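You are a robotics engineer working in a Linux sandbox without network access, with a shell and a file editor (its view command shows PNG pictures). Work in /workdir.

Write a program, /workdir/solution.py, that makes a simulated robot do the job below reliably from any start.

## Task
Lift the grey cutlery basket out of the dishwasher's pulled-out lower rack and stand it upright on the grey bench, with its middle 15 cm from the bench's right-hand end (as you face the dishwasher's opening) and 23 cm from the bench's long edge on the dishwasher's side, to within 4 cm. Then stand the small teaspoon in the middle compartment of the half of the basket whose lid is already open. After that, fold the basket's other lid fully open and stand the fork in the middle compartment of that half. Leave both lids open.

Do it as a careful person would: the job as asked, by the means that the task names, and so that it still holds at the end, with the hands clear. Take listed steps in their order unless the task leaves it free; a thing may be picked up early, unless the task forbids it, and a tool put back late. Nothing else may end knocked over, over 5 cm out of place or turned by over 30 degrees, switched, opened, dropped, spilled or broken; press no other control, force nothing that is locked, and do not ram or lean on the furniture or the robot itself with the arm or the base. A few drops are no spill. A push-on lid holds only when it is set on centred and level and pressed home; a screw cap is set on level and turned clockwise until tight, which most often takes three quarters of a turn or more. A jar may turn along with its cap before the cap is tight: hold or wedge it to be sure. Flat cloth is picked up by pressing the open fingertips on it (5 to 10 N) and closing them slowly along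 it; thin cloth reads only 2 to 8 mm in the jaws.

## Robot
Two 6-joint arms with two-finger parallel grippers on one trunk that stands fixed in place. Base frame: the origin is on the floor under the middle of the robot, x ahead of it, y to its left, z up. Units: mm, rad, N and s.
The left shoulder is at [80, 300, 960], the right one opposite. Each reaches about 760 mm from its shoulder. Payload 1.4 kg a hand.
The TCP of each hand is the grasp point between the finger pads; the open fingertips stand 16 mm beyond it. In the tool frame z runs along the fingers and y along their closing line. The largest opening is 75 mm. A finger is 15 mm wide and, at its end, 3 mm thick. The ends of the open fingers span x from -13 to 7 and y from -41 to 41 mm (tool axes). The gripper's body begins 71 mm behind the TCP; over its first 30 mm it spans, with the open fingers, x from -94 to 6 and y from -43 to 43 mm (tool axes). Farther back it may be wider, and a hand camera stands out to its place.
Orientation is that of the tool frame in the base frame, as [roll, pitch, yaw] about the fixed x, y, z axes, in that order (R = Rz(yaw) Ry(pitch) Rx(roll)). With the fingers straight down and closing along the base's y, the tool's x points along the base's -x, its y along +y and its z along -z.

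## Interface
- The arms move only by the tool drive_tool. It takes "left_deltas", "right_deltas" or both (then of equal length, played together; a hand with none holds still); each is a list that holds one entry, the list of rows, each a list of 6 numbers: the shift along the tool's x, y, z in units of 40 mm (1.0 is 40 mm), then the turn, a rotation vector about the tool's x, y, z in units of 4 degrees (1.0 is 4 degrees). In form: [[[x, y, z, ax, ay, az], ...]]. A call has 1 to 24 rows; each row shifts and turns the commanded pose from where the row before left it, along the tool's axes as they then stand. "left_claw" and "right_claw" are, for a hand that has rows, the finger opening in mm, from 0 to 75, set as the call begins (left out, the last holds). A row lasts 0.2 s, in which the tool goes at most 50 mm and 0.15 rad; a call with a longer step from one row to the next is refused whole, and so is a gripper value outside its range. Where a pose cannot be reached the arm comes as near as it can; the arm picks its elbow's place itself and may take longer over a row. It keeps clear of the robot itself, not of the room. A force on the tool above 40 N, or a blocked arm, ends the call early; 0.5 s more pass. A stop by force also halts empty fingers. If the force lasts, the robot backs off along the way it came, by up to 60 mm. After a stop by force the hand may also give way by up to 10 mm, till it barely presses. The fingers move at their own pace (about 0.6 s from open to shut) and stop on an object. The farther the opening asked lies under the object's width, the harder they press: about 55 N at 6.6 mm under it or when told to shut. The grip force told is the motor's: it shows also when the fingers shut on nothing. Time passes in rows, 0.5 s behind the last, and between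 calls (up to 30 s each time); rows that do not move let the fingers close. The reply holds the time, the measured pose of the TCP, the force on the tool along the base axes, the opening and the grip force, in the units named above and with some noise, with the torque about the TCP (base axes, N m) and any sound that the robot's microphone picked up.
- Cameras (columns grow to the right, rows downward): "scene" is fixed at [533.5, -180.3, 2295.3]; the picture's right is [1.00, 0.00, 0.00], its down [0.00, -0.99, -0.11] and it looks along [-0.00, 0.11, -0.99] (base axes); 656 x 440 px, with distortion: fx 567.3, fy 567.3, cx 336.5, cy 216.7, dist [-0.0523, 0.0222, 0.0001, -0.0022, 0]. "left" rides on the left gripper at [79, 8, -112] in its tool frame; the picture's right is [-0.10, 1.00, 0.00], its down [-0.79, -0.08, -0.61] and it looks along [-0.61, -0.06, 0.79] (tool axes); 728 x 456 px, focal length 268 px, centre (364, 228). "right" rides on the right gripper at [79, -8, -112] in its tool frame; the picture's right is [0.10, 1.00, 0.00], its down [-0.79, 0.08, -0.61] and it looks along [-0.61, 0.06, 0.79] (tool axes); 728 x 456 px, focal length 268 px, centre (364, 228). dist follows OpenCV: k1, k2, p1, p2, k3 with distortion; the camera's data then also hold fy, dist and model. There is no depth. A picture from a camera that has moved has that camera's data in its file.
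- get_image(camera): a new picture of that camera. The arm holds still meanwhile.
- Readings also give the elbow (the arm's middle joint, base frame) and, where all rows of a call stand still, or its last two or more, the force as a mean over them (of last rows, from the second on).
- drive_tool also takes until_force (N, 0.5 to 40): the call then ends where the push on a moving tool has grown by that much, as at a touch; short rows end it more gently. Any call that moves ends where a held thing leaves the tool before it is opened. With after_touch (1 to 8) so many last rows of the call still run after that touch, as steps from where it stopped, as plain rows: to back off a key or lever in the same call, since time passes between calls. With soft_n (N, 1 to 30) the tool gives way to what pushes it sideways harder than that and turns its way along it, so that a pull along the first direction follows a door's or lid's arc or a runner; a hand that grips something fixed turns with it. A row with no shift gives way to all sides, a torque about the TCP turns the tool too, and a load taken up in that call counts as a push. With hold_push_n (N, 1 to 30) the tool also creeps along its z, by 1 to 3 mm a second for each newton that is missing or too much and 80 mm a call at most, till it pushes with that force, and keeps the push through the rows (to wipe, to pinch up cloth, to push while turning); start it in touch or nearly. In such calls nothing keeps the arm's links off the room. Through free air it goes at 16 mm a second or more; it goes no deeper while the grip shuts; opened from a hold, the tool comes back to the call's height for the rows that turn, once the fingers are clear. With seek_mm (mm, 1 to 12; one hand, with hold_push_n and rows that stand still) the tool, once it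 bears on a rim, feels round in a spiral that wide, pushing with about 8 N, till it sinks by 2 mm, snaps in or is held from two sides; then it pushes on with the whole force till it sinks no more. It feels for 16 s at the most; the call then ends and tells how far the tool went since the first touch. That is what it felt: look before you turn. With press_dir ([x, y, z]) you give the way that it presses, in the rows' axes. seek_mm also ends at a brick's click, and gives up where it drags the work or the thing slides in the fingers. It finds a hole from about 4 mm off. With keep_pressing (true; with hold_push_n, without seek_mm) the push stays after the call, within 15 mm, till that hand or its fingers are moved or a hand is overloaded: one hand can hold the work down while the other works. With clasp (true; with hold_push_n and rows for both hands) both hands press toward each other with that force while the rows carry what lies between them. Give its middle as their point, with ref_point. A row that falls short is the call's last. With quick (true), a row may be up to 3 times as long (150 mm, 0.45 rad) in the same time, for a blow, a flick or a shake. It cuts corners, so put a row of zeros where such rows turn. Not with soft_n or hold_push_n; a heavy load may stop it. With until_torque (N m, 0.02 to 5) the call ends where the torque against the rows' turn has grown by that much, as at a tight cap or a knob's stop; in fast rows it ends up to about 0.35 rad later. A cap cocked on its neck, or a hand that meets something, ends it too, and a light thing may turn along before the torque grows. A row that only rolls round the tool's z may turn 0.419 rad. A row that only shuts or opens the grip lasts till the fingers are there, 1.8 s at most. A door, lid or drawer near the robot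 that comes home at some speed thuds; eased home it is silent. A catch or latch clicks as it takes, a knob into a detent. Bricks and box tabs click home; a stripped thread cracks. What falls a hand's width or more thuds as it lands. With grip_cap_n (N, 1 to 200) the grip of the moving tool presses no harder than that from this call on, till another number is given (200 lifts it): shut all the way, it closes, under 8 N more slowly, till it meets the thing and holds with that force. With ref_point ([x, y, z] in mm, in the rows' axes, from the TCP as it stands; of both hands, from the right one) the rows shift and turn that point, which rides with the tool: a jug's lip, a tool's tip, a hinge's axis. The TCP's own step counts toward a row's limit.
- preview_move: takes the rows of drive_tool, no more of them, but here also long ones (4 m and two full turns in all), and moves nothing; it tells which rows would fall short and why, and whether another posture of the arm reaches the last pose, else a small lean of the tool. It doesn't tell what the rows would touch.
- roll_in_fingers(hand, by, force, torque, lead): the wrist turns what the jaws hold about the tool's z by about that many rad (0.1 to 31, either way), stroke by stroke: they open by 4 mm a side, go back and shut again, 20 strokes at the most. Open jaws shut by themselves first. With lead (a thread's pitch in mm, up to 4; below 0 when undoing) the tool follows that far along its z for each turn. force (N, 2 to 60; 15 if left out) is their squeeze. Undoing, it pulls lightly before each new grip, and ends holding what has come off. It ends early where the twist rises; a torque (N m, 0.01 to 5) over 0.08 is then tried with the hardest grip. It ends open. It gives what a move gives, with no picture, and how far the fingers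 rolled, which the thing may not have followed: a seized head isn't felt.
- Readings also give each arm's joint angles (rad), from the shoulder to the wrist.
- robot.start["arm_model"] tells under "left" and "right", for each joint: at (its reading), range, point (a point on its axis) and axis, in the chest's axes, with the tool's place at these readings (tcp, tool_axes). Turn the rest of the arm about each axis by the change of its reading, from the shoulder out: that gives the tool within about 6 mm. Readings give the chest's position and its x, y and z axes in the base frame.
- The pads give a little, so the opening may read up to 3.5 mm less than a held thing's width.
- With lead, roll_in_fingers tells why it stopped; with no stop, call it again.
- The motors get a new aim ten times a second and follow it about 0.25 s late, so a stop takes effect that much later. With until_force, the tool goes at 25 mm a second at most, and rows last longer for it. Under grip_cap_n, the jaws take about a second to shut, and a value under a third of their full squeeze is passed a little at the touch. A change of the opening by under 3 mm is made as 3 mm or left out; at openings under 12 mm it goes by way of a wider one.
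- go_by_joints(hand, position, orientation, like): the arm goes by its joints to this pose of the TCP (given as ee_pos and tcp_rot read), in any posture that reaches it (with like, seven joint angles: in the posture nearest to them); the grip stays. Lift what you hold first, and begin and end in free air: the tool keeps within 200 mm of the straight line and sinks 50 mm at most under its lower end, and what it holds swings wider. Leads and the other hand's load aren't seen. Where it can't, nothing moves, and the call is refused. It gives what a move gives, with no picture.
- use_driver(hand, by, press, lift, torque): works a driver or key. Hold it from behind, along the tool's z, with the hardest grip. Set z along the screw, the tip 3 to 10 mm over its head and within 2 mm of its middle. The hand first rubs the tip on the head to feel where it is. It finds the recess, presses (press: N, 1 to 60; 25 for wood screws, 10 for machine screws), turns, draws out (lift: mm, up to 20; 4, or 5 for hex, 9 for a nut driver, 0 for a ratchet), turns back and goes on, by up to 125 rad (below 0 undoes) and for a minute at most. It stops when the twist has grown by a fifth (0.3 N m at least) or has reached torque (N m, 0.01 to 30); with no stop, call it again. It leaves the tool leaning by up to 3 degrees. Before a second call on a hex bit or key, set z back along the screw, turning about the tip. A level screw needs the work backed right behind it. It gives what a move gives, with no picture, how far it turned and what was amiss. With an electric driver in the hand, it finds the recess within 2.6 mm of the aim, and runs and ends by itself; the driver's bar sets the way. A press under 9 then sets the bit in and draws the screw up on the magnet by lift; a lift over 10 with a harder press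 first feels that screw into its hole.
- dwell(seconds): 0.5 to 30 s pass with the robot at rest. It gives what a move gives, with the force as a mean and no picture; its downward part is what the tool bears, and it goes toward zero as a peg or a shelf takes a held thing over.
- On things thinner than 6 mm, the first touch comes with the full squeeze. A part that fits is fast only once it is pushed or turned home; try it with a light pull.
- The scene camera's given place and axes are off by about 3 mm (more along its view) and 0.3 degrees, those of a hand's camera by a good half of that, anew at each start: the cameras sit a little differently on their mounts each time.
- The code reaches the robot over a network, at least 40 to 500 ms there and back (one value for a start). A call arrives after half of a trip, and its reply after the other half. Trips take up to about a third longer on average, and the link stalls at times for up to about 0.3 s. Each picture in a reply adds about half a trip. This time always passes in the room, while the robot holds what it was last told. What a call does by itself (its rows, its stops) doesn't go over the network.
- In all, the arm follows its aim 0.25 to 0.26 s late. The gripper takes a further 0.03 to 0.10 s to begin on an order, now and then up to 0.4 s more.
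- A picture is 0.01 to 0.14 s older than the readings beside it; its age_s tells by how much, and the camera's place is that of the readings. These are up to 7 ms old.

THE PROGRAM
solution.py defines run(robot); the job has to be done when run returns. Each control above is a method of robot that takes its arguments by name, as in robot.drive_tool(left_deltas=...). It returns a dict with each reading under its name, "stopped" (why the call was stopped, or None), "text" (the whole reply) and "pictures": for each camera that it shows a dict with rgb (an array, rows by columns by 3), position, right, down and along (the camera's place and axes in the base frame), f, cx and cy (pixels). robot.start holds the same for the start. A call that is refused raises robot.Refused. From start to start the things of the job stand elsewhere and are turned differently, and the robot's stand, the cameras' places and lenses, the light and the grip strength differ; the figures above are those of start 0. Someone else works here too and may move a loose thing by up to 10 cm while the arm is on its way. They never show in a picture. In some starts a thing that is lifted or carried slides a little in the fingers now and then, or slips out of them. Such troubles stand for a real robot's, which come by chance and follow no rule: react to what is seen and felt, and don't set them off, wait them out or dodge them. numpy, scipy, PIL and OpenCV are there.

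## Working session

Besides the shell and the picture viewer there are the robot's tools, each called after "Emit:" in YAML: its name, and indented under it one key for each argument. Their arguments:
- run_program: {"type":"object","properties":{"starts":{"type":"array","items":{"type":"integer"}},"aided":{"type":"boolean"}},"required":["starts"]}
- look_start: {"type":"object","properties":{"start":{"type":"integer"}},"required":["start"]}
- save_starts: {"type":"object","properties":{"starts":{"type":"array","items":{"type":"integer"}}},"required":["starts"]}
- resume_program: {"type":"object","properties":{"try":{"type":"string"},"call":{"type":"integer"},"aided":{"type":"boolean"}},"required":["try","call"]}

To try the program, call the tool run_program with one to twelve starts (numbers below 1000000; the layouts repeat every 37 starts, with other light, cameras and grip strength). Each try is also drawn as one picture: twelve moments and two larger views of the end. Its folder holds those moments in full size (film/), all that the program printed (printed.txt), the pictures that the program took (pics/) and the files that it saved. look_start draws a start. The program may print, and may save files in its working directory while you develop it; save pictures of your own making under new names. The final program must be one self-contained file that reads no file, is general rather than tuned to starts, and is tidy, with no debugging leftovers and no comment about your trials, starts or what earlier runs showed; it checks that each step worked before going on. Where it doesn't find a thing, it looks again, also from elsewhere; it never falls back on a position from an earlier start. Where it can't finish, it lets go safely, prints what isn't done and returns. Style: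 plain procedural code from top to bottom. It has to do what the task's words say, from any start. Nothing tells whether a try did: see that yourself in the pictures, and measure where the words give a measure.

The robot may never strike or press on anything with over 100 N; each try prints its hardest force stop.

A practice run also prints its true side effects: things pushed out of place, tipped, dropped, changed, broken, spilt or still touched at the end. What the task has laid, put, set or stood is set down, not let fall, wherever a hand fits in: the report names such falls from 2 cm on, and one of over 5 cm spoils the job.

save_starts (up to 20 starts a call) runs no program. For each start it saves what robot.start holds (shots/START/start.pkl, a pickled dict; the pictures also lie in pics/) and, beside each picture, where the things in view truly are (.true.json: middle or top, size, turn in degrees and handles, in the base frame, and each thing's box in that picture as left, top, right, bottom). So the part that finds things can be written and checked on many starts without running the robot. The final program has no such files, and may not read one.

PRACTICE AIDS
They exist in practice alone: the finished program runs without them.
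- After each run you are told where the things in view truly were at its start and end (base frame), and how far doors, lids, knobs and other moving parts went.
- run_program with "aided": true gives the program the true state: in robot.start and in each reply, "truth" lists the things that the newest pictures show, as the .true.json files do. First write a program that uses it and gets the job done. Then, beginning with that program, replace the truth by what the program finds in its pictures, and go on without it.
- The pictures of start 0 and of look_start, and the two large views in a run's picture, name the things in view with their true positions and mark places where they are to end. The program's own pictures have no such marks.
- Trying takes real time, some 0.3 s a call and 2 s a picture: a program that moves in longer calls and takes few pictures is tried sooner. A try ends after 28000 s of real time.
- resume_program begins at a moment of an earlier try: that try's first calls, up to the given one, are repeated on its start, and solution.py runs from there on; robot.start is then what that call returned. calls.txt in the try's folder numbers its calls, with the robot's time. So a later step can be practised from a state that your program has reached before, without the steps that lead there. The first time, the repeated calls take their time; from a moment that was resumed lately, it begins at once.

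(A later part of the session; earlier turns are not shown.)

View /workdir/view/sheet0.png

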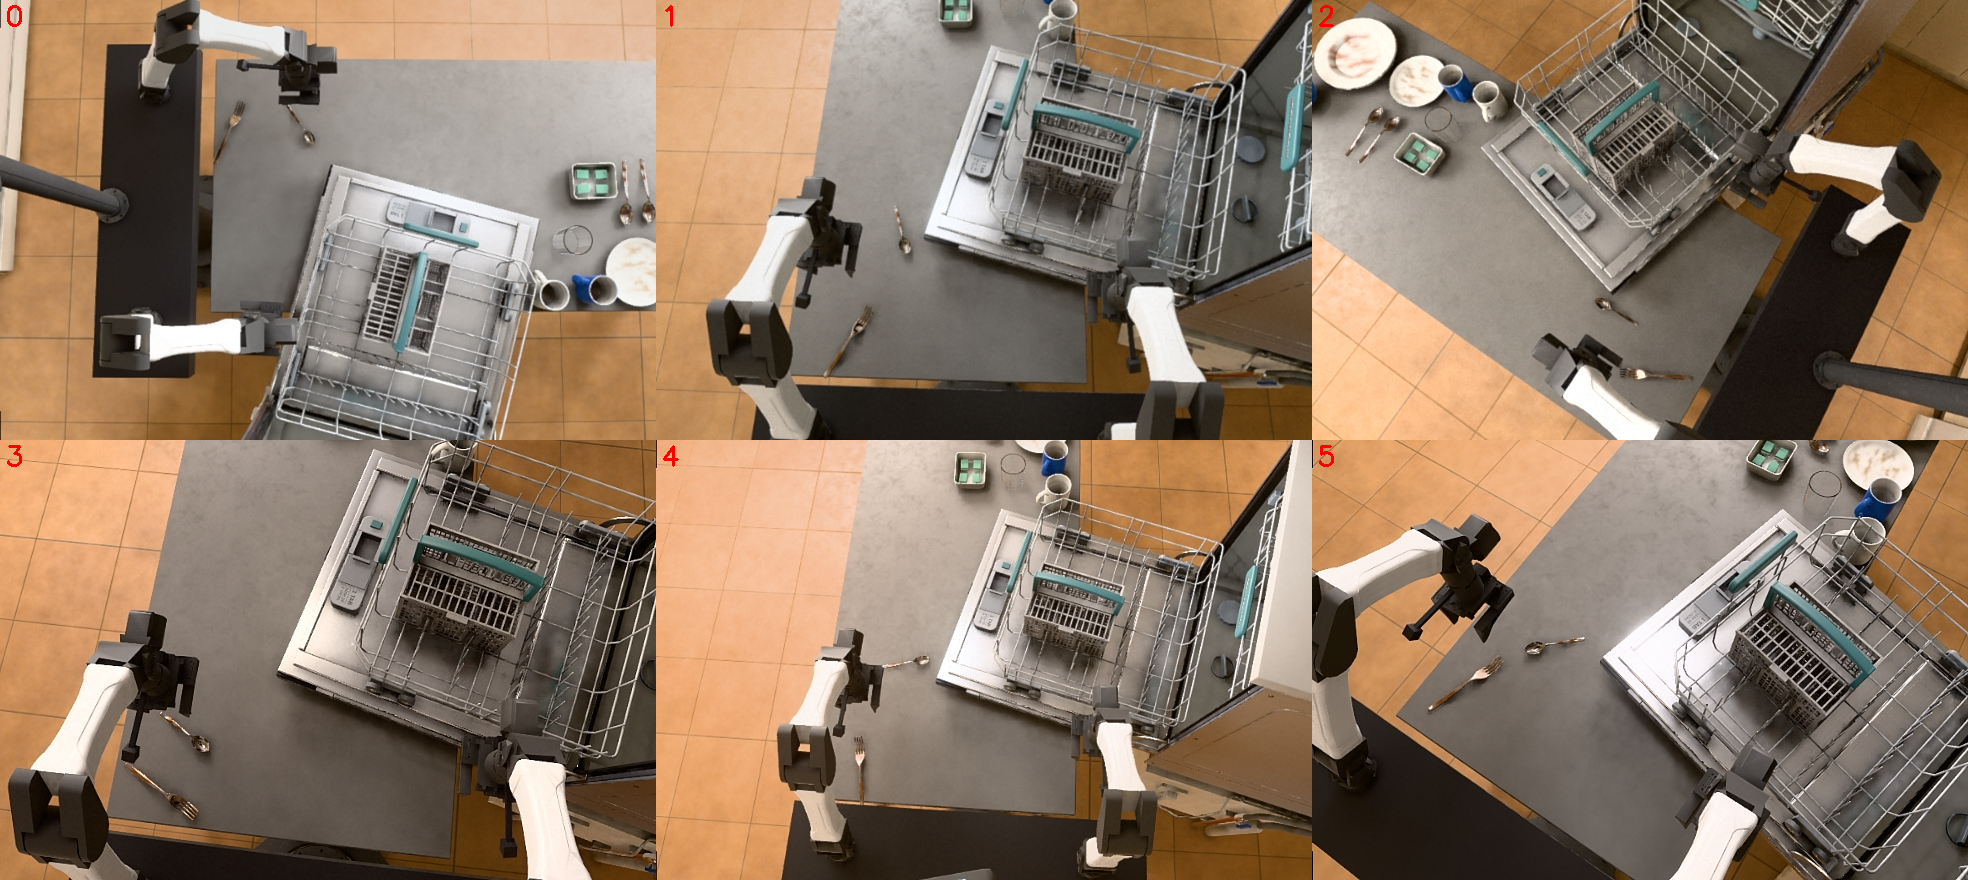

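View /workdir/view/sheet18.png

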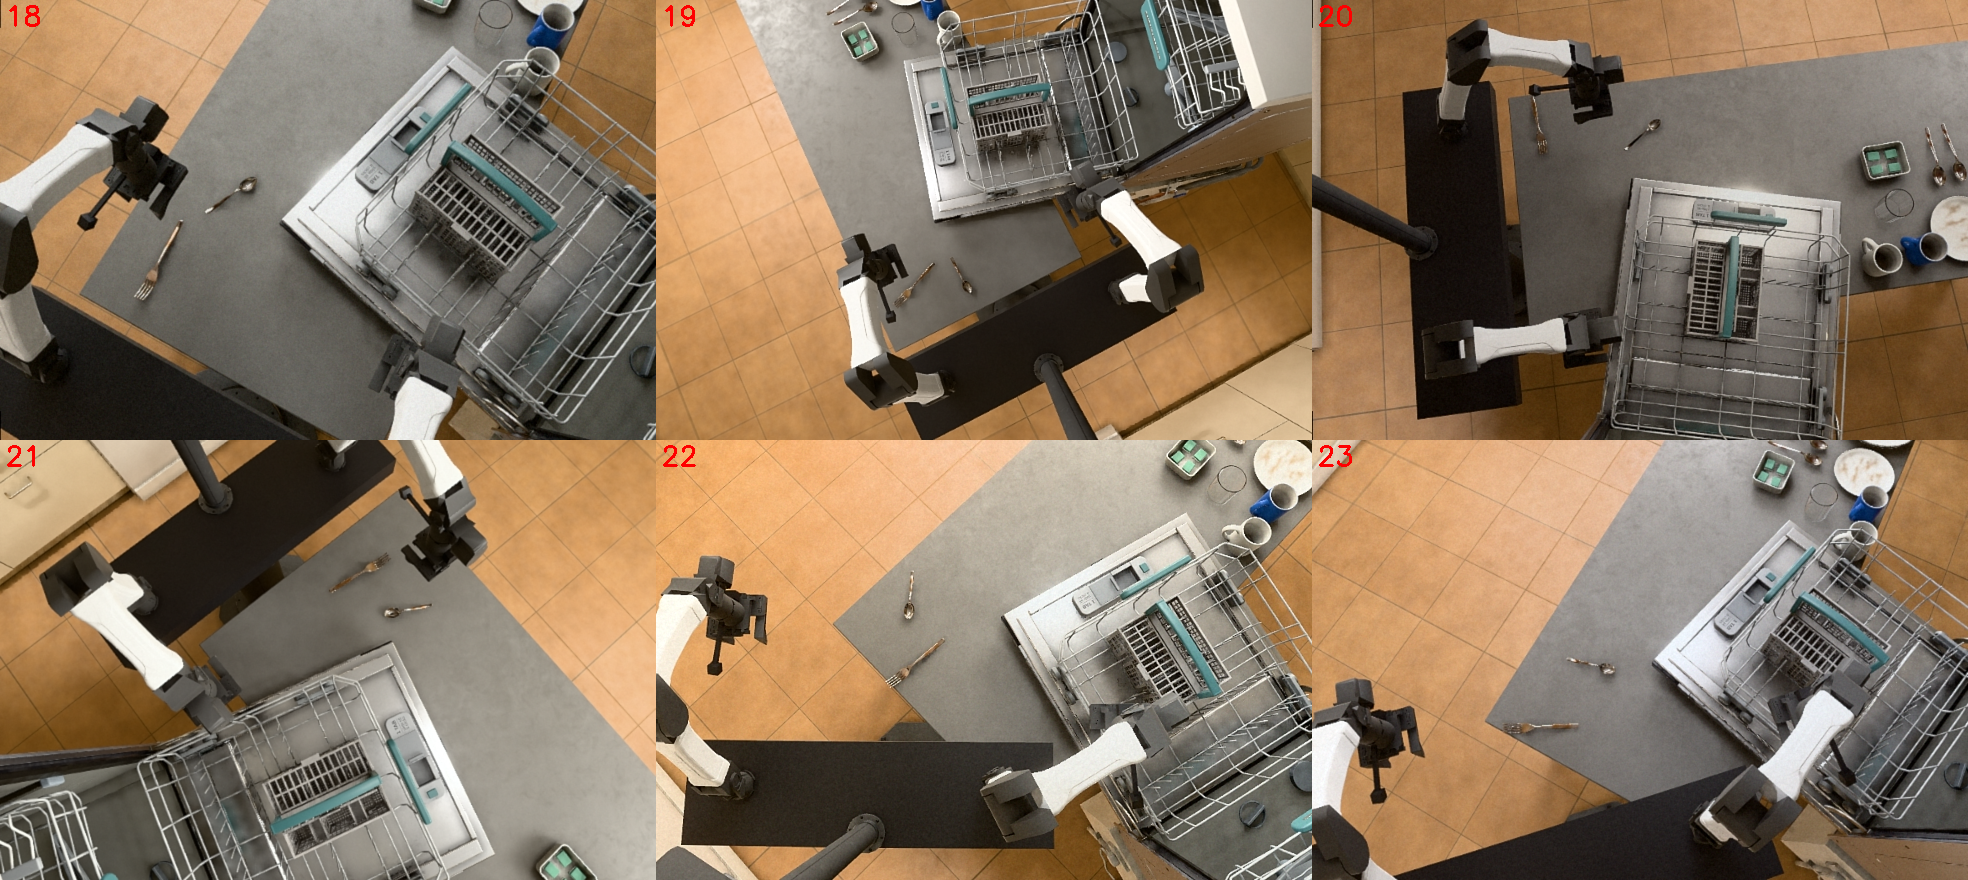

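```bash
cd /workdir; python3 - <<'E'
import pickle,cv2,numpy as np
L=lambda s:pickle.load(open(f'shots/{s}/start.pkl','rb'))['pictures']['scene']['rgb'][:,:,::-1]
a=cv2.resize(L(3)[70:240,380:560],None,fx=4,fy=4,interpolation=cv2.INTER_CUBIC)
b=cv2.resize(L(5)[90:260,130-40:310-40],None,fx=4,fy=4,interpolation=cv2.INTER_CUBIC)
cv2.imwrite('view/a.png',np.hstack([a,b]))
ims=[cv2.resize(L(s),None,fx=0.5,fy=0.5,interpolation=cv2.INTER_AREA) for s in list(range(6,18))+list(range(24,37))]
for s,i in zip(list(range(6,18))+list(range(24,37)),ims): cv2.putText(i,str(s),(5,25),0,0.7,(0,0,255),2)
cv2.imwrite('view/b.png',np.vstack([np.hstack(ims[5*r:5*r+5]) for r in range(5)]))
E
```

```text
(no output)
```

View /workdir/view/a.png

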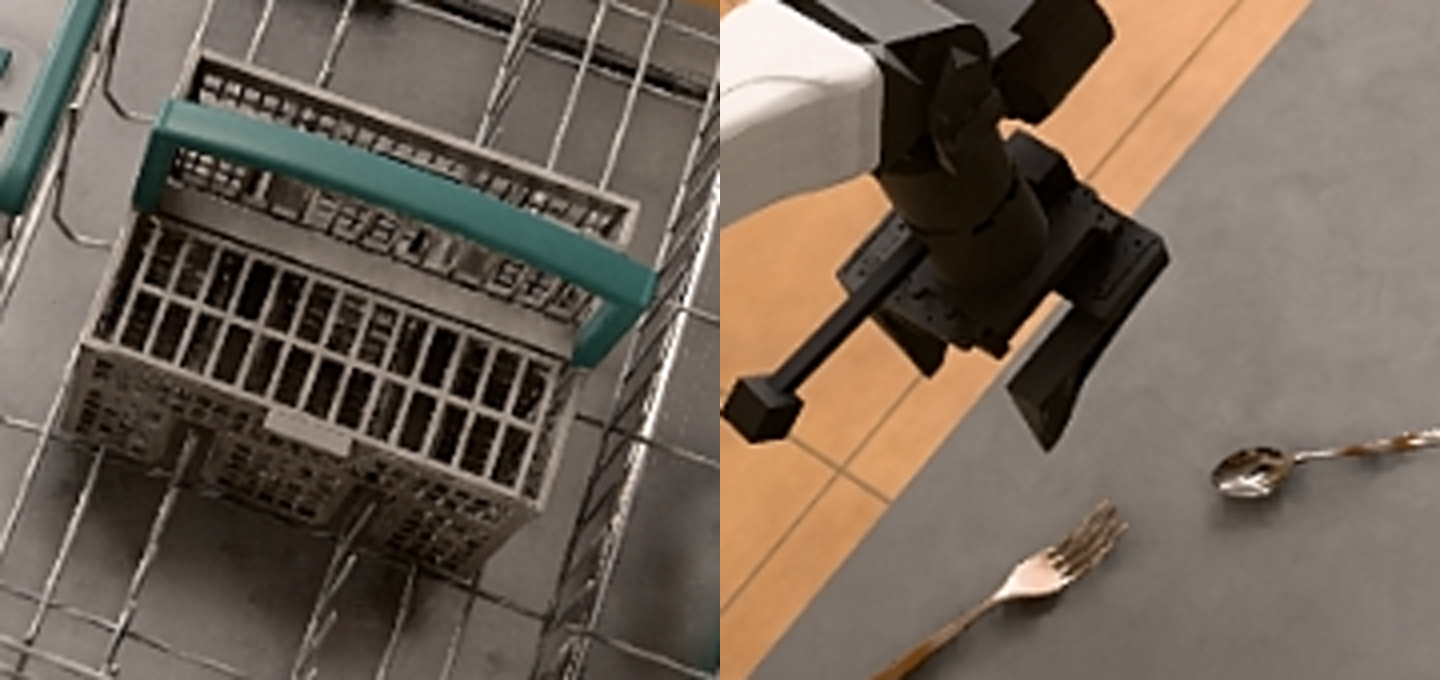

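View /workdir/view/b.png

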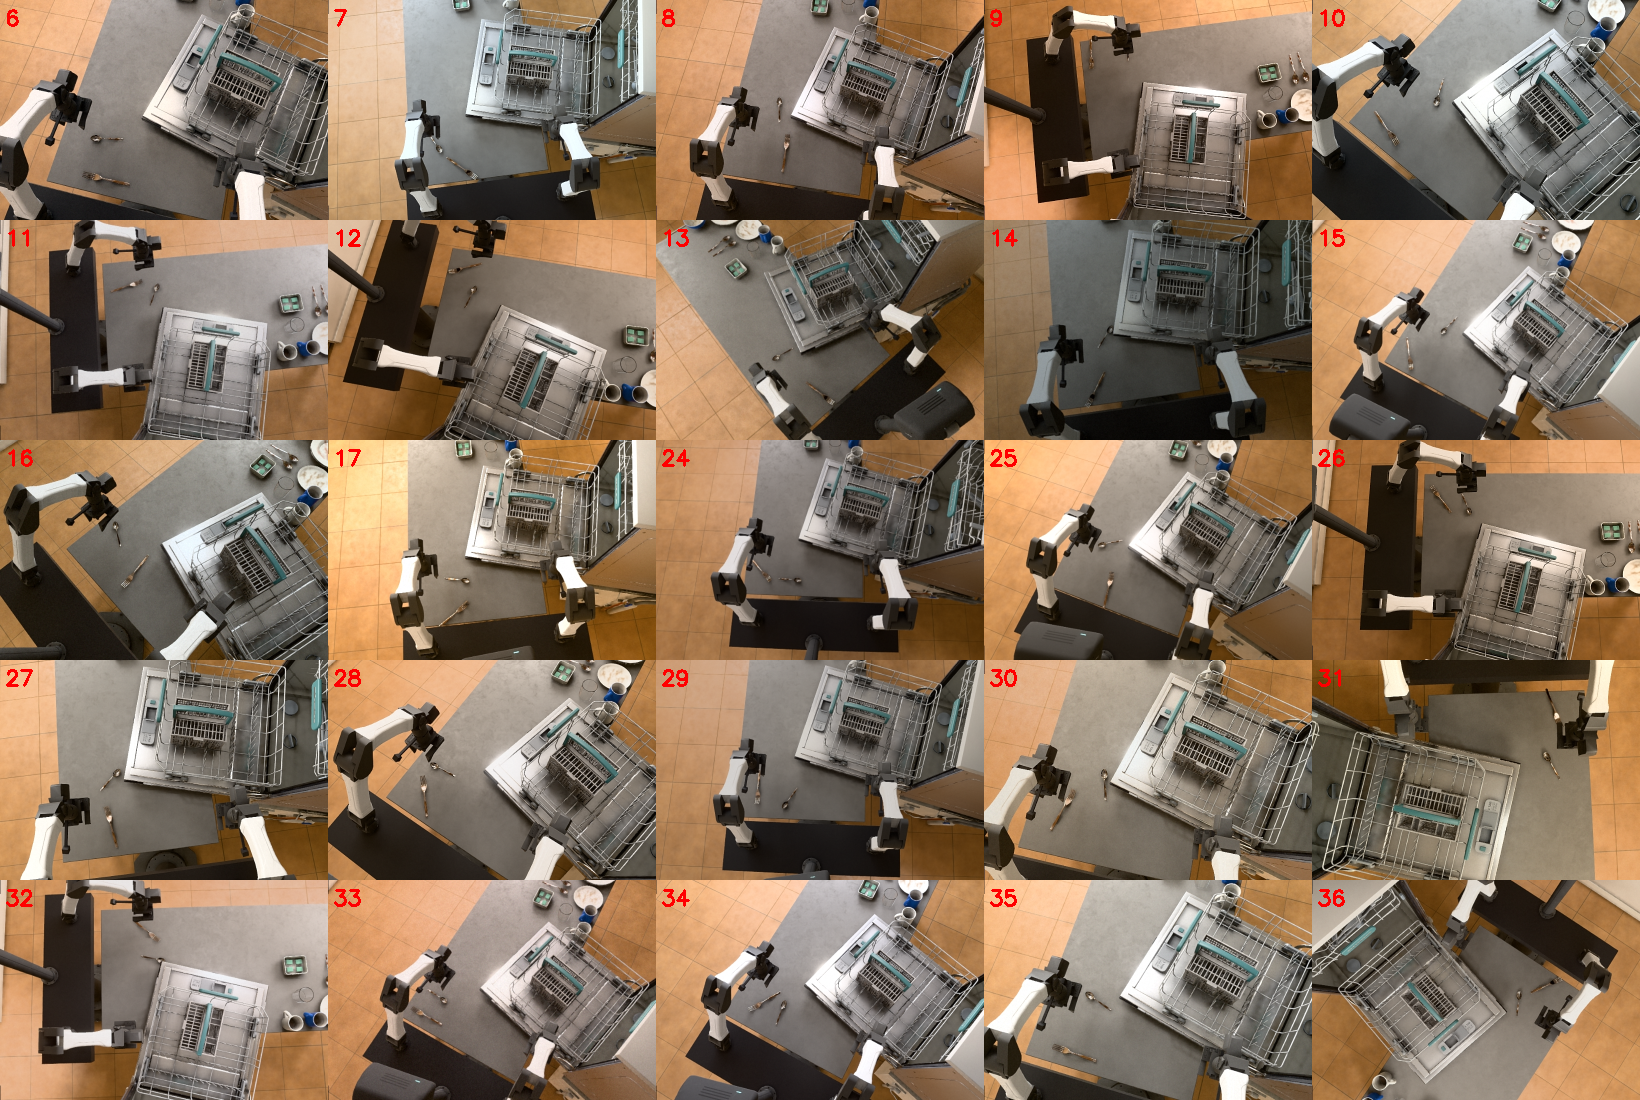

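```bash
cd /workdir; cat > dev/kin0.py <<'E'
import pickle,numpy as np
from scipy.spatial.transform import Rotation as Rot
np.set_printoptions(precision=2,suppress=True,linewidth=160)
def fk(m,q):
    R=np.eye(3);t=np.zeros(3);pts=[];axs=[]
    for a,p,ax,qq in zip(m['at'],m['point'],m['axis'],q):
        p=np.array(p);ax=np.array(ax,float)
        pts.append(R@p+t);axs.append(R@ax)
        if np.linalg.norm(ax)<.5: continue
        r=Rot.from_rotvec(ax/np.linalg.norm(ax)*(qq-a)).as_matrix()
        t=t+R@(p-r@p);R=R@r
    return R@np.array(m['tcp'])+t,R@np.array(m['tool_axes']).T,np.array(pts),np.array(axs)
for s in (0,22):
    st=pickle.load(open(f'shots/{s}/start.pkl','rb'))
    for h in ('left','right'):
        m=st['arm_model'][h]
        p,R,pts,axs=fk(m,[0,0,0,np.pi/2,0,np.pi/2,0])
        print(s,h,p,R.ravel());print(np.hstack([pts,axs]))
        print(st[h+'_joint angles'],st[h+'_ee_pos'],st[h+'_tcp_rot'])
    for h in ('left','right'):
        c=st['pictures'][h];R=Rot.from_euler('xyz',st[h+'_tcp_rot']).as_matrix()
        print(h,R.T@(c['position']-st[h+'_ee_pos']),(R.T@np.array([c['right'],c['down'],c['along']]).T).T.round(4).tolist(),c['f'])
E
python3 dev/kin0.py
```

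```text
0 left [565.2  300.   280.03] [ 0.  0.  1. -0.  1. -0. -1. -0.  0.]
[[ 60.   300.   -40.9    0.     0.    -1.  ]
 [ 80.   299.99   0.     0.     1.     0.  ]
 [ 80.   299.99   0.     0.     0.     0.  ]
 [ 80.   299.96 264.04   0.     1.     0.  ]
 [324.97 299.97 323.95   0.     1.     0.  ]
 [398.94 299.96 363.52  -0.     0.     1.  ]
 [434.27 299.97 323.96  -1.     0.    -0.  ]]
[0.0, 0.466, 0.0, 1.627, 1.047, 1.571, -0.005] [397.6, 300.2, 885.2] [3.141, 0.002, 3.138]
0 right [ 565.27 -299.97  280.05] [ 0.  0.  1.  0.  1. -0. -1.  0.  0.]
[[  60.   -300.    -40.9     0.      0.      1.  ]
 [  80.   -299.99    0.      0.      1.      0.  ]
 [  80.   -299.99    0.      0.      0.      0.  ]
 [  80.01 -299.96  264.01    0.      1.     -0.  ]
 [ 324.96 -299.96  324.05    0.      1.     -0.  ]
 [ 399.04 -299.95  363.61    0.     -0.     -1.  ]
 [ 434.26 -299.99  324.05    1.     -0.      0.  ]]
[0.005, 0.138, 0.0, 2.066, 0.934, 1.576, -0.009] [306.2, -300.1, 884.4] [-3.136, 0.005, -3.129]
left [  79.61    8.38 -111.15] [[-0.0982, 0.9952, -0.0015], [-0.7866, -0.0785, -0.6125], [-0.6095, -0.059, 0.7905]] 268.4
right [  78.13   -7.74 -112.55] [[0.0975, 0.9952, -0.0026], [-0.787, 0.0755, -0.6123], [-0.6092, 0.0617, 0.7906]] 268.4
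22 left [565.27 299.94 280.09] [ 0.  0.  1.  0.  1. -0. -1.  0.  0.]
[[ 60.   300.   -40.9    0.     0.    -1.  ]
 [ 80.   299.98  -0.     0.     1.     0.  ]
 [ 80.   299.98   0.     0.     0.     0.  ]
 [ 80.01 299.97 264.04   0.     1.     0.  ]
 [324.94 299.94 324.     0.     1.     0.  ]
 [398.99 299.99 363.54  -0.     0.     1.  ]
 [434.25 299.96 324.01  -1.     0.    -0.  ]]
[0.003, 0.466, 0.0, 1.627, 1.042, 1.571, -0.003] [398.2, 298.7, 885.0] [3.141, 0.007, 3.135]
22 right [ 565.39 -299.95  280.11] [ 0. -0.  1.  0.  1.  0. -1. -0.  0.]
[[  60.   -300.    -40.9     0.      0.      1.  ]
 [  79.96 -300.      0.     -0.      1.      0.  ]
 [  79.96 -300.      0.      0.      0.      0.  ]
 [  79.98 -300.    264.02   -0.      1.      0.  ]
 [ 325.01 -299.96  324.09   -0.      1.      0.  ]
 [ 399.05 -299.97  363.58    0.      0.     -1.  ]
 [ 434.32 -300.    324.1     1.      0.      0.  ]]
[-1.028, 0.03, 0.0, 1.782, 1.337, 1.576, -1.035] [158.9, -539.3, 983.8] [3.138, -0.009, -3.134]
left [  79.48    8.04 -111.35] [[-0.0971, 0.9953, 0.0009], [-0.7866, -0.0763, -0.6127], [-0.6097, -0.0602, 0.7904]] 268.4
right [  78.58   -7.21 -112.52] [[0.0977, 0.9952, 0.0007], [-0.7857, 0.0775, -0.6138], [-0.6109, 0.0595, 0.7895]] 268.4
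```

```bash
cd /workdir; cat > dev/base.py <<'E'
import pickle, time
import numpy as np, cv2
from scipy.spatial.transform import Rotation as Rot
np.set_printoptions(precision=1, suppress=True, linewidth=170)
SIGN = {'right': 1, 'left': -1}
R0 = np.array([[0, 0, 1.], [0, 1, 0], [-1, 0, 0]])
LO = np.array([-2.583, -1.536, 0.035, -1.536, 0.035, -2.059])
HI = np.array([3.019, 2.059, 3.054, 1.536, 3.107, 2.059])
def rx(a): c, s = np.cos(a), np.sin(a); return np.array([[1, 0, 0], [0, c, -s], [0, s, c]])
def ry(a): c, s = np.cos(a), np.sin(a); return np.array([[c, 0, s], [0, 1, 0], [-s, 0, c]])
def rz(a): c, s = np.cos(a), np.sin(a); return np.array([[c, -s, 0], [s, c, 0], [0, 0, 1]])
def unit(v): v = np.asarray(v, float); return v / np.linalg.norm(v)
def fk(h, q, links=False):
    s = SIGN[h]
    A = rz(s * q[0]); sh = np.array([60., -300 * s, 960]) + A @ [20, 0, 0]
    el = sh + A @ ry(q[1]) @ [0, 0, 264]
    pw = el + A @ ry(q[1] + q[2] - np.pi / 2) @ [245, 0, 60]
    B = A @ ry(q[1] + q[2] + q[3] - np.pi / 2)
    w = pw + B @ [74, 0, 0]
    R = B @ rz(-s * (q[4] - np.pi / 2)) @ rx(s * q[5]) @ R0
    p = w + R @ [44, 0, 166.3]
    return (p, R, sh, el, pw, w, B) if links else (p, R)
def ik(h, p, R, margin=0.0):
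    s = SIGN[h]
    w = p - R @ [44, 0, 166.3] - [60., -300 * s, 960]
    az = np.arctan2(w[1], w[0]); M = rz(-az) @ R @ R0.T
    z = M[:, 0]; yaw = np.arcsin(np.clip(z[1], -1, 1)); pit = np.arctan2(-z[2], z[0])
    N = rz(-yaw) @ ry(-pit) @ M; roll = np.arctan2(N[2, 1], N[1, 1])
    r = np.hypot(w[0], w[1]) - 20 - 74 * np.cos(pit); hh = w[2] + 74 * np.sin(pit)
    d = np.hypot(r, hh); L2 = np.hypot(245, 60)
    c = (d * d - 264 ** 2 - L2 ** 2) / (2 * 264 * L2)
    if abs(c) > 1: return None
    bend = np.arccos(c)
    q2 = np.arctan2(r, hh) - np.arctan2(L2 * np.sin(bend), 264 + L2 * np.cos(bend))
    q3 = bend + np.arctan2(60, 245)
    q4 = (pit - q2 - q3 + np.pi / 2 + np.pi) % (2 * np.pi) - np.pi
    q = np.array([s * az, q2, q3, q4, np.pi / 2 - s * yaw, s * roll])
    return q if (q > LO + margin).all() and (q < HI - margin).all() else None
def frame(z, x):
    z = unit(z); x = np.asarray(x, float); x = unit(x - z * (x @ z)); return np.array([x, np.cross(z, x), z]).T
def dirn(az, el):
    az, el = np.radians([az, el]); return np.array([np.cos(az) * np.cos(el), np.sin(az) * np.cos(el), np.sin(el)])
S = {}; LOG = []
def note(r, tag=''):
    S['r'] = r; LOG.append((tag, {h: (S[h][0].copy(), S[h][1].copy()) for h in SIGN if h in S}, r)); return r
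def pose(h): r = S['r']; return np.array(r[h + '_ee_pos']), Rot.from_euler('xyz', r[h + '_tcp_rot']).as_matrix()
def joints(h): return np.delete(S['r'][h + '_joint angles'], 2)
def begin(robot):
    S['robot'] = robot; S['r'] = robot.start
    for h in SIGN: S[h] = pose(h)
    note(robot.start, 'start')
def show(h, tag=''):
    p, R = pose(h); cp, cR = S[h]; r = S['r']
    print(tag, h, 't', r['t'], 'p', p, 'err', p - cp, np.degrees(Rot.from_matrix(R @ cR.T).as_rotvec()), 'F', r[h + '_force'], 'open', r[h + '_opening'], r[h + '_gripper_force'], r['stopped'] or '')
def follow(h, poses, claw=None, **kw):
    for i in range(0, len(poses), 24):
        p, R = S[h]; rows = []
        for p2, R2 in poses[i:i + 24]:
            rows.append([*(R.T @ (p2 - p) / 40), *(np.degrees(Rot.from_matrix(R.T @ R2).as_rotvec()) / 4)]); p, R = p2, R2
        a = {h + '_deltas': [[[float(v) for v in row] for row in rows]], **kw}
        if claw is not None: a[h + '_claw'] = claw
        r = S['robot'].drive_tool(**a); S[h] = (p, R); note(r, 'drive')
        if r['stopped']:
            print('STOP', r['text']); S[h] = pose(h); return r
    return r
def line(h, p, R=None, step=30, rstep=0.1, **kw):
    p0, Ra = S[h]; R = Ra if R is None else R; p = np.asarray(p, float)
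    rv = Rot.from_matrix(R @ Ra.T).as_rotvec()
    n = max(1, int(np.ceil(max(np.linalg.norm(p - p0) / step, np.linalg.norm(rv) / rstep))))
    return follow(h, [(p0 + (p - p0) * k / n, Rot.from_rotvec(rv * k / n).as_matrix() @ Ra) for k in range(1, n + 1)], **kw)
def jmove(h, p, R, **kw):
    q0 = ik(h, *S[h], -0.2); q1 = ik(h, np.asarray(p, float), R)
    assert q1 is not None, 'unreachable'
    for n in range(2, 200):
        ps = [fk(h, q0 + (q1 - q0) * k / n) for k in range(n + 1)]
        if all(np.linalg.norm(a[0] - b[0]) < 35 and Rot.from_matrix(a[1].T @ b[1]).magnitude() < .12 for a, b in zip(ps, ps[1:])): break
    return follow(h, ps[1:], **kw)
def snap(c, tag=''):
    return note(S['robot'].get_image(camera=c), 'pic ' + c + ' ' + tag)['pictures'][c]
def dump(): pickle.dump(LOG, open('log.pkl', 'wb'))
E
cat > dev/e1.py <<'E'
def run(robot):
    begin(robot)
    try:
        h='left'
        print(robot.start.keys())
        for k in range(3):
            r=line(h,S[h][0]); show(h,'zero')
        print(r['text']); print(r.keys(), r['pictures'].keys())
        line(h,S[h][0]+[0,0,60]); show(h,'up')
        note(robot.dwell(seconds=1.0)); show(h,'dwell')
        line(h,S[h][0]+[0,0,-60]); show(h,'down')
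        for k in range(4):
            line(h,S[h][0]+[3,0,0]); show(h,'x+3')
        for k in range(4):
            line(h,S[h][0]+[0,0,3]); show(h,'z+3')
        h='right'
        line(h,[300,-300,1130]); show(h,'up')
        jmove(h,[520,-200,1110],frame(dirn(-15,-15),dirn(75,0))); show(h,'front'); print(joints(h))
        r=snap('right'); print(S['r']['text']); snap('scene')
        line(h,[600,-215,1080]); show(h,'front'); snap('right')
        jmove(h,[560,-200,1120],frame(dirn(-15,-20),dirn(0,-90))); show(h,'front'); print(joints(h))
        snap('right')
        jmove(h,[380,-50,1050],frame(dirn(40,-10),dirn(0,-90))); show(h,'side')
        h='left'
        line(h,[400,300,1000])
        jmove(h,[400,150,1050],frame(dirn(-50,-10),dirn(40,0))); show(h,'side')
        snap('left'); snap('right'); snap('scene')
    finally: dump()
E
cat dev/base.py dev/e1.py > solution.py; python3 - <<'E'
import sys; sys.path.insert(0,'dev')
from base import *
st=pickle.load(open('shots/22/start.pkl','rb'));S['r']=st
for h in SIGN:
    print(fk(h,joints(h))[0],pose(h)[0],np.degrees(ik(h,*pose(h))-joints(h)))
for h,p,R in [('right',[520,-200,1110],frame(dirn(-15,-15),dirn(75,0))),('right',[600,-215,1080],frame(dirn(-15,-15),dirn(75,0))),('right',[560,-200,1120],frame(dirn(-15,-20),dirn(0,-90))),('right',[380,-50,1050],frame(dirn(40,-10),dirn(0,-90))),('left',[400,150,1050],frame(dirn(-50,-10),dirn(40,0)))]:
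    q=ik(h,np.array(p,float),R); print(None if q is None else (np.degrees(q),fk(h,q)[0]))
E
```

```text
[ 159.1 -539.1  983.7] [ 158.9 -539.3  983.8] [-0.   0.  -0.   0.   0.  -0.1]
[398.5 299.2 885.1] [398.2 298.7 885. ] [ 0.1 -0.1  0.1 -0.1  0.   0. ]
(array([ 18.7,  -6.2, 120.7,  -6.6, 122.4,  99.8]), array([ 520., -200., 1110.]))
(array([ 12.7,  11.1, 109.8, -14.1, 116.7,  97.7]), array([ 600., -215., 1080.]))
(array([ 20.6,  11. ,  86.1,  17. , 123.1,  13.8]), array([ 560., -200., 1120.]))
(array([ 36.7, -18.4, 139.6, -21.1,  86.8,  -0.6]), array([ 380.,  -50., 1050.]))
(array([ 14.7, -25.7, 153.7, -25.8,  55.3, -97. ]), array([ 400.,  150., 1050.]))
```

Emit:
run_program:
  starts: [0]
  aided: true

```text
start 0: the program crashed; ended at 17 s after 15 calls; force stops 0; side effects: none; picture: runs/003_start0/film.png
truly, at the start (base frame, mm): cutlery basket middle [696.0, -236.0, 946.0], turned 165.0 degrees; loading bench top [1000.0, 85.0, 710.0], turned -180.0 degrees; teaspoon middle [428.0, 250.0, 717.0], turned -57.0 degrees; right basket lid middle [649.0, -224.0, 965.0], turned to -0.0 degrees (shut 0.0, open 86.0); fork middle [223.0, 226.0, 721.0], turned 66.0 degrees; basket middle right well top [659.0, -226.0, 840.0], turned 165.0 degrees; steel dishwasher lower rack middle [710.0, -292.0, 880.0], slid to 525.0 (shut 0.0, open 525.0); left basket lid middle [710.0, -240.0, 1001.0], turned to 86.0 degrees (shut 0.0, open 86.0); steel dishwasher door middle [717.0, -266.0, 764.0], turned to 90.0 degrees (shut 0.0, open 90.0)
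truly, at the end (base frame, mm): cutlery basket middle [696.0, -236.0, 946.0], turned 165.0 degrees; loading bench top [1000.0, 85.0, 710.0], turned -180.0 degrees; teaspoon middle [428.0, 250.0, 717.0], turned -57.0 degrees; right basket lid middle [649.0, -224.0, 965.0], turned to -0.0 degrees (shut 0.0, open 86.0); fork middle [223.0, 226.0, 721.0], turned 66.0 degrees; basket middle right well top [659.0, -226.0, 840.0], turned 165.0 degrees; left basket lid middle [710.0, -240.0, 1001.0], turned to 86.0 degrees (shut 0.0, open 86.0); steel dishwasher lower rack middle [710.0, -292.0, 880.0], slid to 525.0 (shut 0.0, open 525.0)
truly, parts that move: right basket lid turns from 0 (shut) to 86 (open) degrees: -0 at the start, -0 to -0 on the way, -0 at the end; steel dishwasher lower rack slides from 0 (shut) to 525 (open) mm: 525 at the start, 525 to 525 on the way, 525 at the end; left basket lid turns from 0 (shut) to 86 (open) degrees: 86 at the start, 86 to 86 on the way, 86 at the end; steel dishwasher door turns from 0 (shut) to 90 (open) degrees: 90 at the start, 90 to 90 on the way, 90 at the end
.0, 0.0], [0.0, 1.0, 0.0], [0.0, 0.0, 1.0]]
dict_keys(['stopped', 'text', 't', 'left_ee_pos', 'left_tcp_rot', 'left_force', 'left_mean force', 'left_wrist_torque', 'left_opening', 'left_gripper_force', 'left_joint angles', 'left_elbow', 'right_ee_pos', 'right_tcp_rot', 'right_force', 'right_mean force', 'right_wrist_torque', 'right_opening', 'right_gripper_force', 'right_joint angles', 'right_elbow', "left joints allow a turn about the tool's z of", 'chest position', 'chest axes', 'truth', 'pictures']) dict_keys([])
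up left t 4.1 p [396.7 299.8 939.8] err [-0.9 -0.4 -5.4] [-0.   0.8 -0.1] F [2.9, 0.7, -1.6] open 74.9 0.1 
dwell left t 5.9 p [396.8 300.1 939.8] err [-0.8 -0.1 -5.4] [-0.   0.7 -0.1] F [0.1, -0.1, -2.5] open 74.9 0.0 
down left t 7.0 p [398.6 300.3 890.8] err [1.  0.1 5.6] [-0.  -0.8 -0. ] F [0.8, -0.3, 2.7] open 74.9 0.0 
x+3 left t 8.0 p [398.1 300.5 886.9] err [-2.5  0.3  1.7] [-0.1  0.1 -0. ] F [-6.9, 0.1, -0.8] open 74.9 0.0 
x+3 left t 9.0 p [402.4 300.3 886.6] err [-1.2  0.1  1.4] [-0.1 -0.3 -0. ] F [-5.3, 0.9, 0.7] open 74.9 0.0 
x+3 left t 9.9 p [405.7 300.6 886.9] err [-0.9  0.4  1.7] [-0.1 -0.3 -0. ] F [-5.6, -0.8, -1.0] open 74.9 0.2 
x+3 left t 10.9 p [408.7 300.3 886.3] err [-0.9  0.1  1.1] [-0.1 -0.4 -0. ] F [-8.7, 0.3, -1.1] open 74.9 0.1 
z+3 left t 11.9 p [408.8 300.4 888.5] err [-0.8  0.2  0.3] [-0.  -0.2 -0. ] F [-6.7, 0.6, -2.0] open 74.9 0.2 
z+3 left t 12.8 p [409.3 300.5 890.6] err [-0.3  0.3 -0.6] [-0.  -0.2 -0. ] F [-3.8, -0.8, -0.4] open 74.9 0.1 
z+3 left t 13.9 p [409.  300.4 893.5] err [-0.6  0.2 -0.7] [-0.  0. -0.] F [-1.8, 0.3, -1.5] open 74.9 0.0 
z+3 left t 14.9 p [408.6 300.4 895.6] err [-1.   0.2 -1.6] [-0.   0.1 -0. ] F [-1.8, -0.2, -2.1] open 74.9 0.1 
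up right t 16.9 p [ 301.7 -300.  1033.7] err [  1.7   0.  -96.3] [-0.   0.3  0. ] F [-4.3, -0.4, -3.0] open 74.9 0.0 
Traceback (most recent call last):
  File "solution.py", line 98, in run
    jmove(h,[520,-200,1110],frame(dirn(-15,-15),dirn(75,0))); show(h,'front'); print(joints(h))
    ~~~~~^^^^^^^^^^^^^^^^^^^^^^^^^^^^^^^^^^^^^^^^^^^^^^^^^^^
  File "solution.py", line 75, in jmove
    ps = [fk(h, q0 + (q1 - q0) * k / n) for k in range(n + 1)]
                      ~~~^~~~
TypeError: unsupported operand type(s) for -: 'float' and 'NoneType'
```

```bash
cd /workdir; ls runs/003_start0; sed -n 1,28p runs/003_start0/printed.txt | cut -c1-200; cat runs/003_start0/calls.txt | head -5; python3 - <<'E'
import pickle
L=pickle.load(open('runs/003_start0/log.pkl','rb'))
print(L[-1][2]['text'])
E
python3 - <<'E'
import re
s=open('/workdir/dev/base.py').read()
s=s.replace("""        p, R = S[h]; rows = []
""","""        p, R = S[h]; rows = []
        assert all(ik(h, *x) is not None for x in poses), 'path unreachable'
""")
open('/workdir/dev/base.py','w').write(s)
s=open('/workdir/dev/e1.py').read()
a=s.index("        h='left'\n        print");b=s.index("        h='right'")
s=s[:a]+s[b:]
s=s.replace("line(h,[300,-300,1130])","line(h,[280,-300,1000]); jmove(h,[330,-280,1130],frame(dirn(0,-40),dirn(0,-90)))")
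open('/workdir/dev/e1.py','w').write(s)
E
cat > dev/fake.py <<'E'
"""Dry run: kinematic stand-in for the robot, to catch unreachable poses."""
import sys,pickle,runpy,numpy as np
from scipy.spatial.transform import Rotation as Rot
st=pickle.load(open(f'/workdir/shots/{sys.argv[1] if len(sys.argv)>1 else 0}/start.pkl','rb'))
g=runpy.run_path('/workdir/solution.py')
class Robot:
    start=st; Refused=Exception
    def __init__(s): s.r=dict(st)
    def drive_tool(s,**k):
        r=dict(s.r)
        for h in ('left','right'):
            if h+'_deltas' not in k: continue
            p=np.array(r[h+'_ee_pos']);R=Rot.from_euler('xyz',r[h+'_tcp_rot']).as_matrix()
            for row in k[h+'_deltas'][0]:
                p=p+R@np.array(row[:3])*40;R=R@Rot.from_rotvec(np.radians(row[3:])*4).as_matrix()
            r[h+'_ee_pos']=list(p);r[h+'_tcp_rot']=list(Rot.from_matrix(R).as_euler('xyz'));r[h+'_joint angles']=list(np.insert(g['ik'](h,p,R),2,0))
        s.r=r;return r
    def get_image(s,camera): return s.r
    def dwell(s,**k): return s.r
import os;os.chdir('/tmp');g['run'](Robot())
E
cat dev/base.py dev/e1.py > solution.py; python3 dev/fake.py | cut -c1-80 | grep -v '^\(left\|right\|chest\|t:\)'
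```

```text
calls.txt
film
film.png
log.pkl
pics
printed.txt
solution.py
dict_keys(['stopped', 'text', 't', 'left_ee_pos', 'left_tcp_rot', 'left_force', 'left_wrist_torque', 'left_opening', 'left_gripper_force', 'left_joint angles', 'left_elbow', 'right_ee_pos', 'right_tcp
zero left t 0.9 p [397.6 300.2 885.2] err [0. 0. 0.] [0. 0. 0.] F [0.2, -0.2, -1.0] open 74.9 0.1 
zero left t 1.9 p [397.6 300.2 885.2] err [0. 0. 0.] [0. 0. 0.] F [0.0, -0.2, -1.2] open 74.9 0.0 
zero left t 2.9 p [397.6 300.2 885.2] err [0. 0. 0.] [0. 0. 0.] F [1.0, 0.0, 0.0] open 74.9 0.1 
t: 2.9
left_ee_pos: [397.6, 300.2, 885.2]
left_tcp_rot: [3.141, 0.002, 3.138]
left_force: [1.0, 0.0, 0.0]
left_mean force: [0.13, 0.47, 0.06]
left_wrist_torque: [0.03, 0.02, -0.02]
left_opening: 74.9
left_gripper_force: 0.1
left_joint angles: [0.0, 0.466, 0.0, 1.627, 1.047, 1.571, -0.005]
left_elbow: [199.2, 300.0, 1196.0]
right_ee_pos: [306.3, -300.0, 884.4]
right_tcp_rot: [-3.136, 0.005, -3.128]
right_force: [0.4, -0.3, -0.5]
right_mean force: [0.12, 0.0, -0.18]
right_wrist_torque: [-0.02, 0.0, -0.02]
right_opening: 74.9
right_gripper_force: 0.0
right_joint angles: [0.005, 0.138, 0.0, 2.066, 0.934, 1.576, -0.009]
right_elbow: [115.9, -300.1, 1221.0]
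left joints allow a turn about the tool's z of: [2.094, -2.094]
chest position: [-0.2, -0.1, 960.0]
chest axes: [[1.0, 0.0, 0.0], [0.0, 1.0, 0.0], [0.0, 0.0, 1.0]]
dict_keys(['stopped', 'text', 't', 'left_ee_pos', 'left_tcp_rot', 'left_force', 'left_mean force', 'left_wrist_torque', 'left_opening', 'left_gripper_force', 'left_joint angles', 'left_elbow', 'right_
up left t 4.1 p [396.7 299.8 939.8] err [-0.9 -0.4 -5.4] [-0.   0.8 -0.1] F [2.9, 0.7, -1.6] open 74.9 0.1 
1 0.9 s drive_tool
2 1.9 s drive_tool
3 2.9 s drive_tool
4 4.1 s drive_tool
5 5.9 s dwell
t: 16.9
left_ee_pos: [408.8, 300.4, 895.6]
left_tcp_rot: [-3.142, 0.0, 3.138]
left_force: [-2.8, 0.1, -1.6]
left_wrist_torque: [-0.01, -0.04, 0.02]
left_opening: 74.9
left_gripper_force: 0.1
left_joint angles: [0.0, 0.501, 0.0, 1.532, 1.108, 1.571, -0.005]
left_elbow: [207.1, 300.0, 1190.8]
right_ee_pos: [301.7, -300.0, 1033.7]
right_tcp_rot: [-3.136, 0.0, -3.129]
right_force: [-4.3, -0.4, -3.0]
right_wrist_torque: [-0.03, -0.02, -0.03]
right_opening: 74.9
right_gripper_force: 0.0
right_joint angles: [0.005, 0.07, 0.0, 1.539, 1.532, 1.576, -0.009]
right_elbow: [98.0, -299.9, 1222.8]
right hand out of reach, approached as far as the arm can: row 6 (row 6: joint 4 at its end (1 is at the shoulder); short by 13.0 mm and 0.0 rad)
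right joints allow a turn about the tool's z of: [1.92, -1.92]
chest position: [-0.2, -0.1, 960.0]
chest axes: [[1.0, 0.0, 0.0], [0.0, 1.0, 0.0], [0.0, 0.0, 1.0]]
up right t 0.0 p [ 330. -280. 1130.] err [0. 0. 0.] [-0. -0.  0.] F [-0.9, 0.3, 
front right t 0.0 p [ 520. -200. 1110.] err [0. 0. 0.] [-0. -0.  0.] F [-0.9, 0.
[ 0.3 -0.1  2.1 -0.1  2.1  1.7]
front right t 0.0 p [ 600. -215. 1080.] err [0. 0. 0.] [-0. -0.  0.] F [-0.9, 0.
front right t 0.0 p [ 560. -200. 1120.] err [0. 0. 0.] [-0. -0.  0.] F [-0.9, 0.
[0.4 0.2 1.5 0.3 2.1 0.2]
side right t 0.0 p [ 380.  -50. 1050.] err [0. 0. 0.] [-0.  0.  0.] F [-0.9, 0.3
side left t 0.0 p [ 400.  150. 1050.] err [0. 0. 0.] [0. 0. 0.] F [0.3, 0.2, 0.0
```

Emit:
run_program:
  starts: [0]
  aided: true

```text
start 0: the program ran to its end; ended at 26 s after 15 calls; force stops 0; side effects: none; picture: runs/004_start0/film.png
truly, at the start (base frame, mm): cutlery basket middle [696.0, -236.0, 946.0], turned 165.0 degrees; loading bench top [1000.0, 85.0, 710.0], turned -180.0 degrees; teaspoon middle [428.0, 250.0, 717.0], turned -57.0 degrees; right basket lid middle [649.0, -224.0, 965.0], turned to -0.0 degrees (shut 0.0, open 86.0); fork middle [223.0, 226.0, 721.0], turned 66.0 degrees; basket middle right well top [659.0, -226.0, 840.0], turned 165.0 degrees; steel dishwasher lower rack middle [710.0, -292.0, 880.0], slid to 525.0 (shut 0.0, open 525.0); left basket lid middle [710.0, -240.0, 1001.0], turned to 86.0 degrees (shut 0.0, open 86.0); steel dishwasher door middle [717.0, -266.0, 764.0], turned to 90.0 degrees (shut 0.0, open 90.0)
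truly, at the end (base frame, mm): cutlery basket middle [696.0, -236.0, 946.0], turned 165.0 degrees; loading bench top [1000.0, 85.0, 710.0], turned -180.0 degrees; teaspoon middle [428.0, 250.0, 717.0], turned -57.0 degrees; right basket lid middle [649.0, -224.0, 965.0], turned to -0.0 degrees (shut 0.0, open 86.0); fork middle [223.0, 226.0, 721.0], turned 66.0 degrees; basket middle right well top [659.0, -226.0, 840.0], turned 165.0 degrees; left basket lid middle [710.0, -240.0, 1001.0], turned to 86.0 degrees (shut 0.0, open 86.0); steel dishwasher tablet cover middle [753.0, -22.0, 814.0], slid to 66.0 (shut 0.0, open 66.0); steel dishwasher lower rack middle [710.0, -292.0, 880.0], slid to 525.0 (shut 0.0, open 525.0)
truly, parts that move: right basket lid turns from 0 (shut) to 86 (open) degrees: -0 at the start, -0 to -0 on the way, -0 at the end; steel dishwasher lower rack slides from 0 (shut) to 525 (open) mm: 525 at the start, 525 to 525 on the way, 525 at the end; left basket lid turns from 0 (shut) to 86 (open) degrees: 86 at the start, 86 to 86 on the way, 86 at the end; steel dishwasher door turns from 0 (shut) to 90 (open) degrees: 90 at the start, 90 to 90 on the way, 90 at the end; steel dishwasher tablet cover slides from 0 (shut) to 66 (open) mm: 66 at the start, 66 to 66 on the way, 66 at the end; steel dishwasher cover release key slides from 0 (shut) to 2 (open) mm: -0 at the start, -0 to -0 on the way, -0 at the end
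up right t 4.0 p [ 329.5 -280.4 1130.2] err [-0.5 -0.4  0.2] [-0.1  0.5  0.3] F [1.9, -1.5, 4.7] open 74.9 0.0 
front right t 7.9 p [ 519.8 -200.4 1113.3] err [-0.2 -0.4  3.3] [-0.1 -0.3  0.1] F [-1.9, -1.5, 0.7] open 74.9 0.0 
[ 0.3 -0.1  2.1 -0.1  2.1  1.7]
taken
front right t 10.2 p [ 596.  -214.4 1079.1] err [-4.   0.6 -0.9] [ 0.1  0.2 -0.3] F [-4.9, 0.1, 0.8] open 74.9 0.0 
front right t 14.2 p [ 560.5 -200.4 1119.5] err [ 0.5 -0.4 -0.5] [ 0.4 -0.2  0.1] F [0.5, -0.7, -0.2] open 74.9 0.0 
[0.4 0.2 1.5 0.3 2.1 0.2]
side right t 17.2 p [ 382.7  -50.6 1049.3] err [ 2.7 -0.6 -0.7] [ 0.   0.6 -0.5] F [3.4, 0.5, -0.6] open 74.9 0.0 
side left t 24.3 p [ 401.4  151.4 1050. ] err [ 1.4  1.4 -0. ] [-0.2  0.7  0.6] F [2.0, -0.6, 1.7] open 74.9 0.0
```

```bash
cd /workdir; ls runs/004_start0/pics runs/004_start0/film; cat > dev/mont.py <<'E'
import sys,cv2,numpy as np,glob
# mont.py out cols scale files...
out,cols,sc=sys.argv[1],int(sys.argv[2]),float(sys.argv[3])
ims=[]
for f in sys.argv[4:]:
    i=cv2.imread(f);i=cv2.resize(i,None,fx=sc,fy=sc,interpolation=cv2.INTER_AREA if sc<1 else cv2.INTER_CUBIC)
    cv2.putText(i,f.split('/')[-1][:-4],(4,14),0,0.45,(0,0,255),1);ims.append(i)
H=max(i.shape[0] for i in ims);W=max(i.shape[1] for i in ims)
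rows=(len(ims)+cols-1)//cols
M=np.zeros((H*rows,W*cols,3),np.uint8)
for k,i in enumerate(ims): M[k//cols*H:k//cols*H+i.shape[0],k%cols*W:k%cols*W+i.shape[1]]=i
cv2.imwrite(out,M)
E
python3 dev/mont.py view/a.png 2 1 $(ls runs/004_start0/pics/*.png | grep -v 000_ | grep -v scene)
```

```text
runs/004_start0/film:
00_0s.png
01_8s.png
02_8s.png
03_9s.png
04_9s.png
05_14s.png
06_14s.png
07_24s.png
08_24s.png
09_25s.png
10_25s.png
11_26s.png

runs/004_start0/pics:
000_left.json
000_left.png
000_right.json
000_right.png
000_scene.json
000_scene.png
005_right.json
005_right.png
006_scene.json
006_scene.png
008_right.json
008_right.png
011_right.json
011_right.png
016_left.json
016_left.png
017_right.json
017_right.png
018_scene.json
018_scene.png
```

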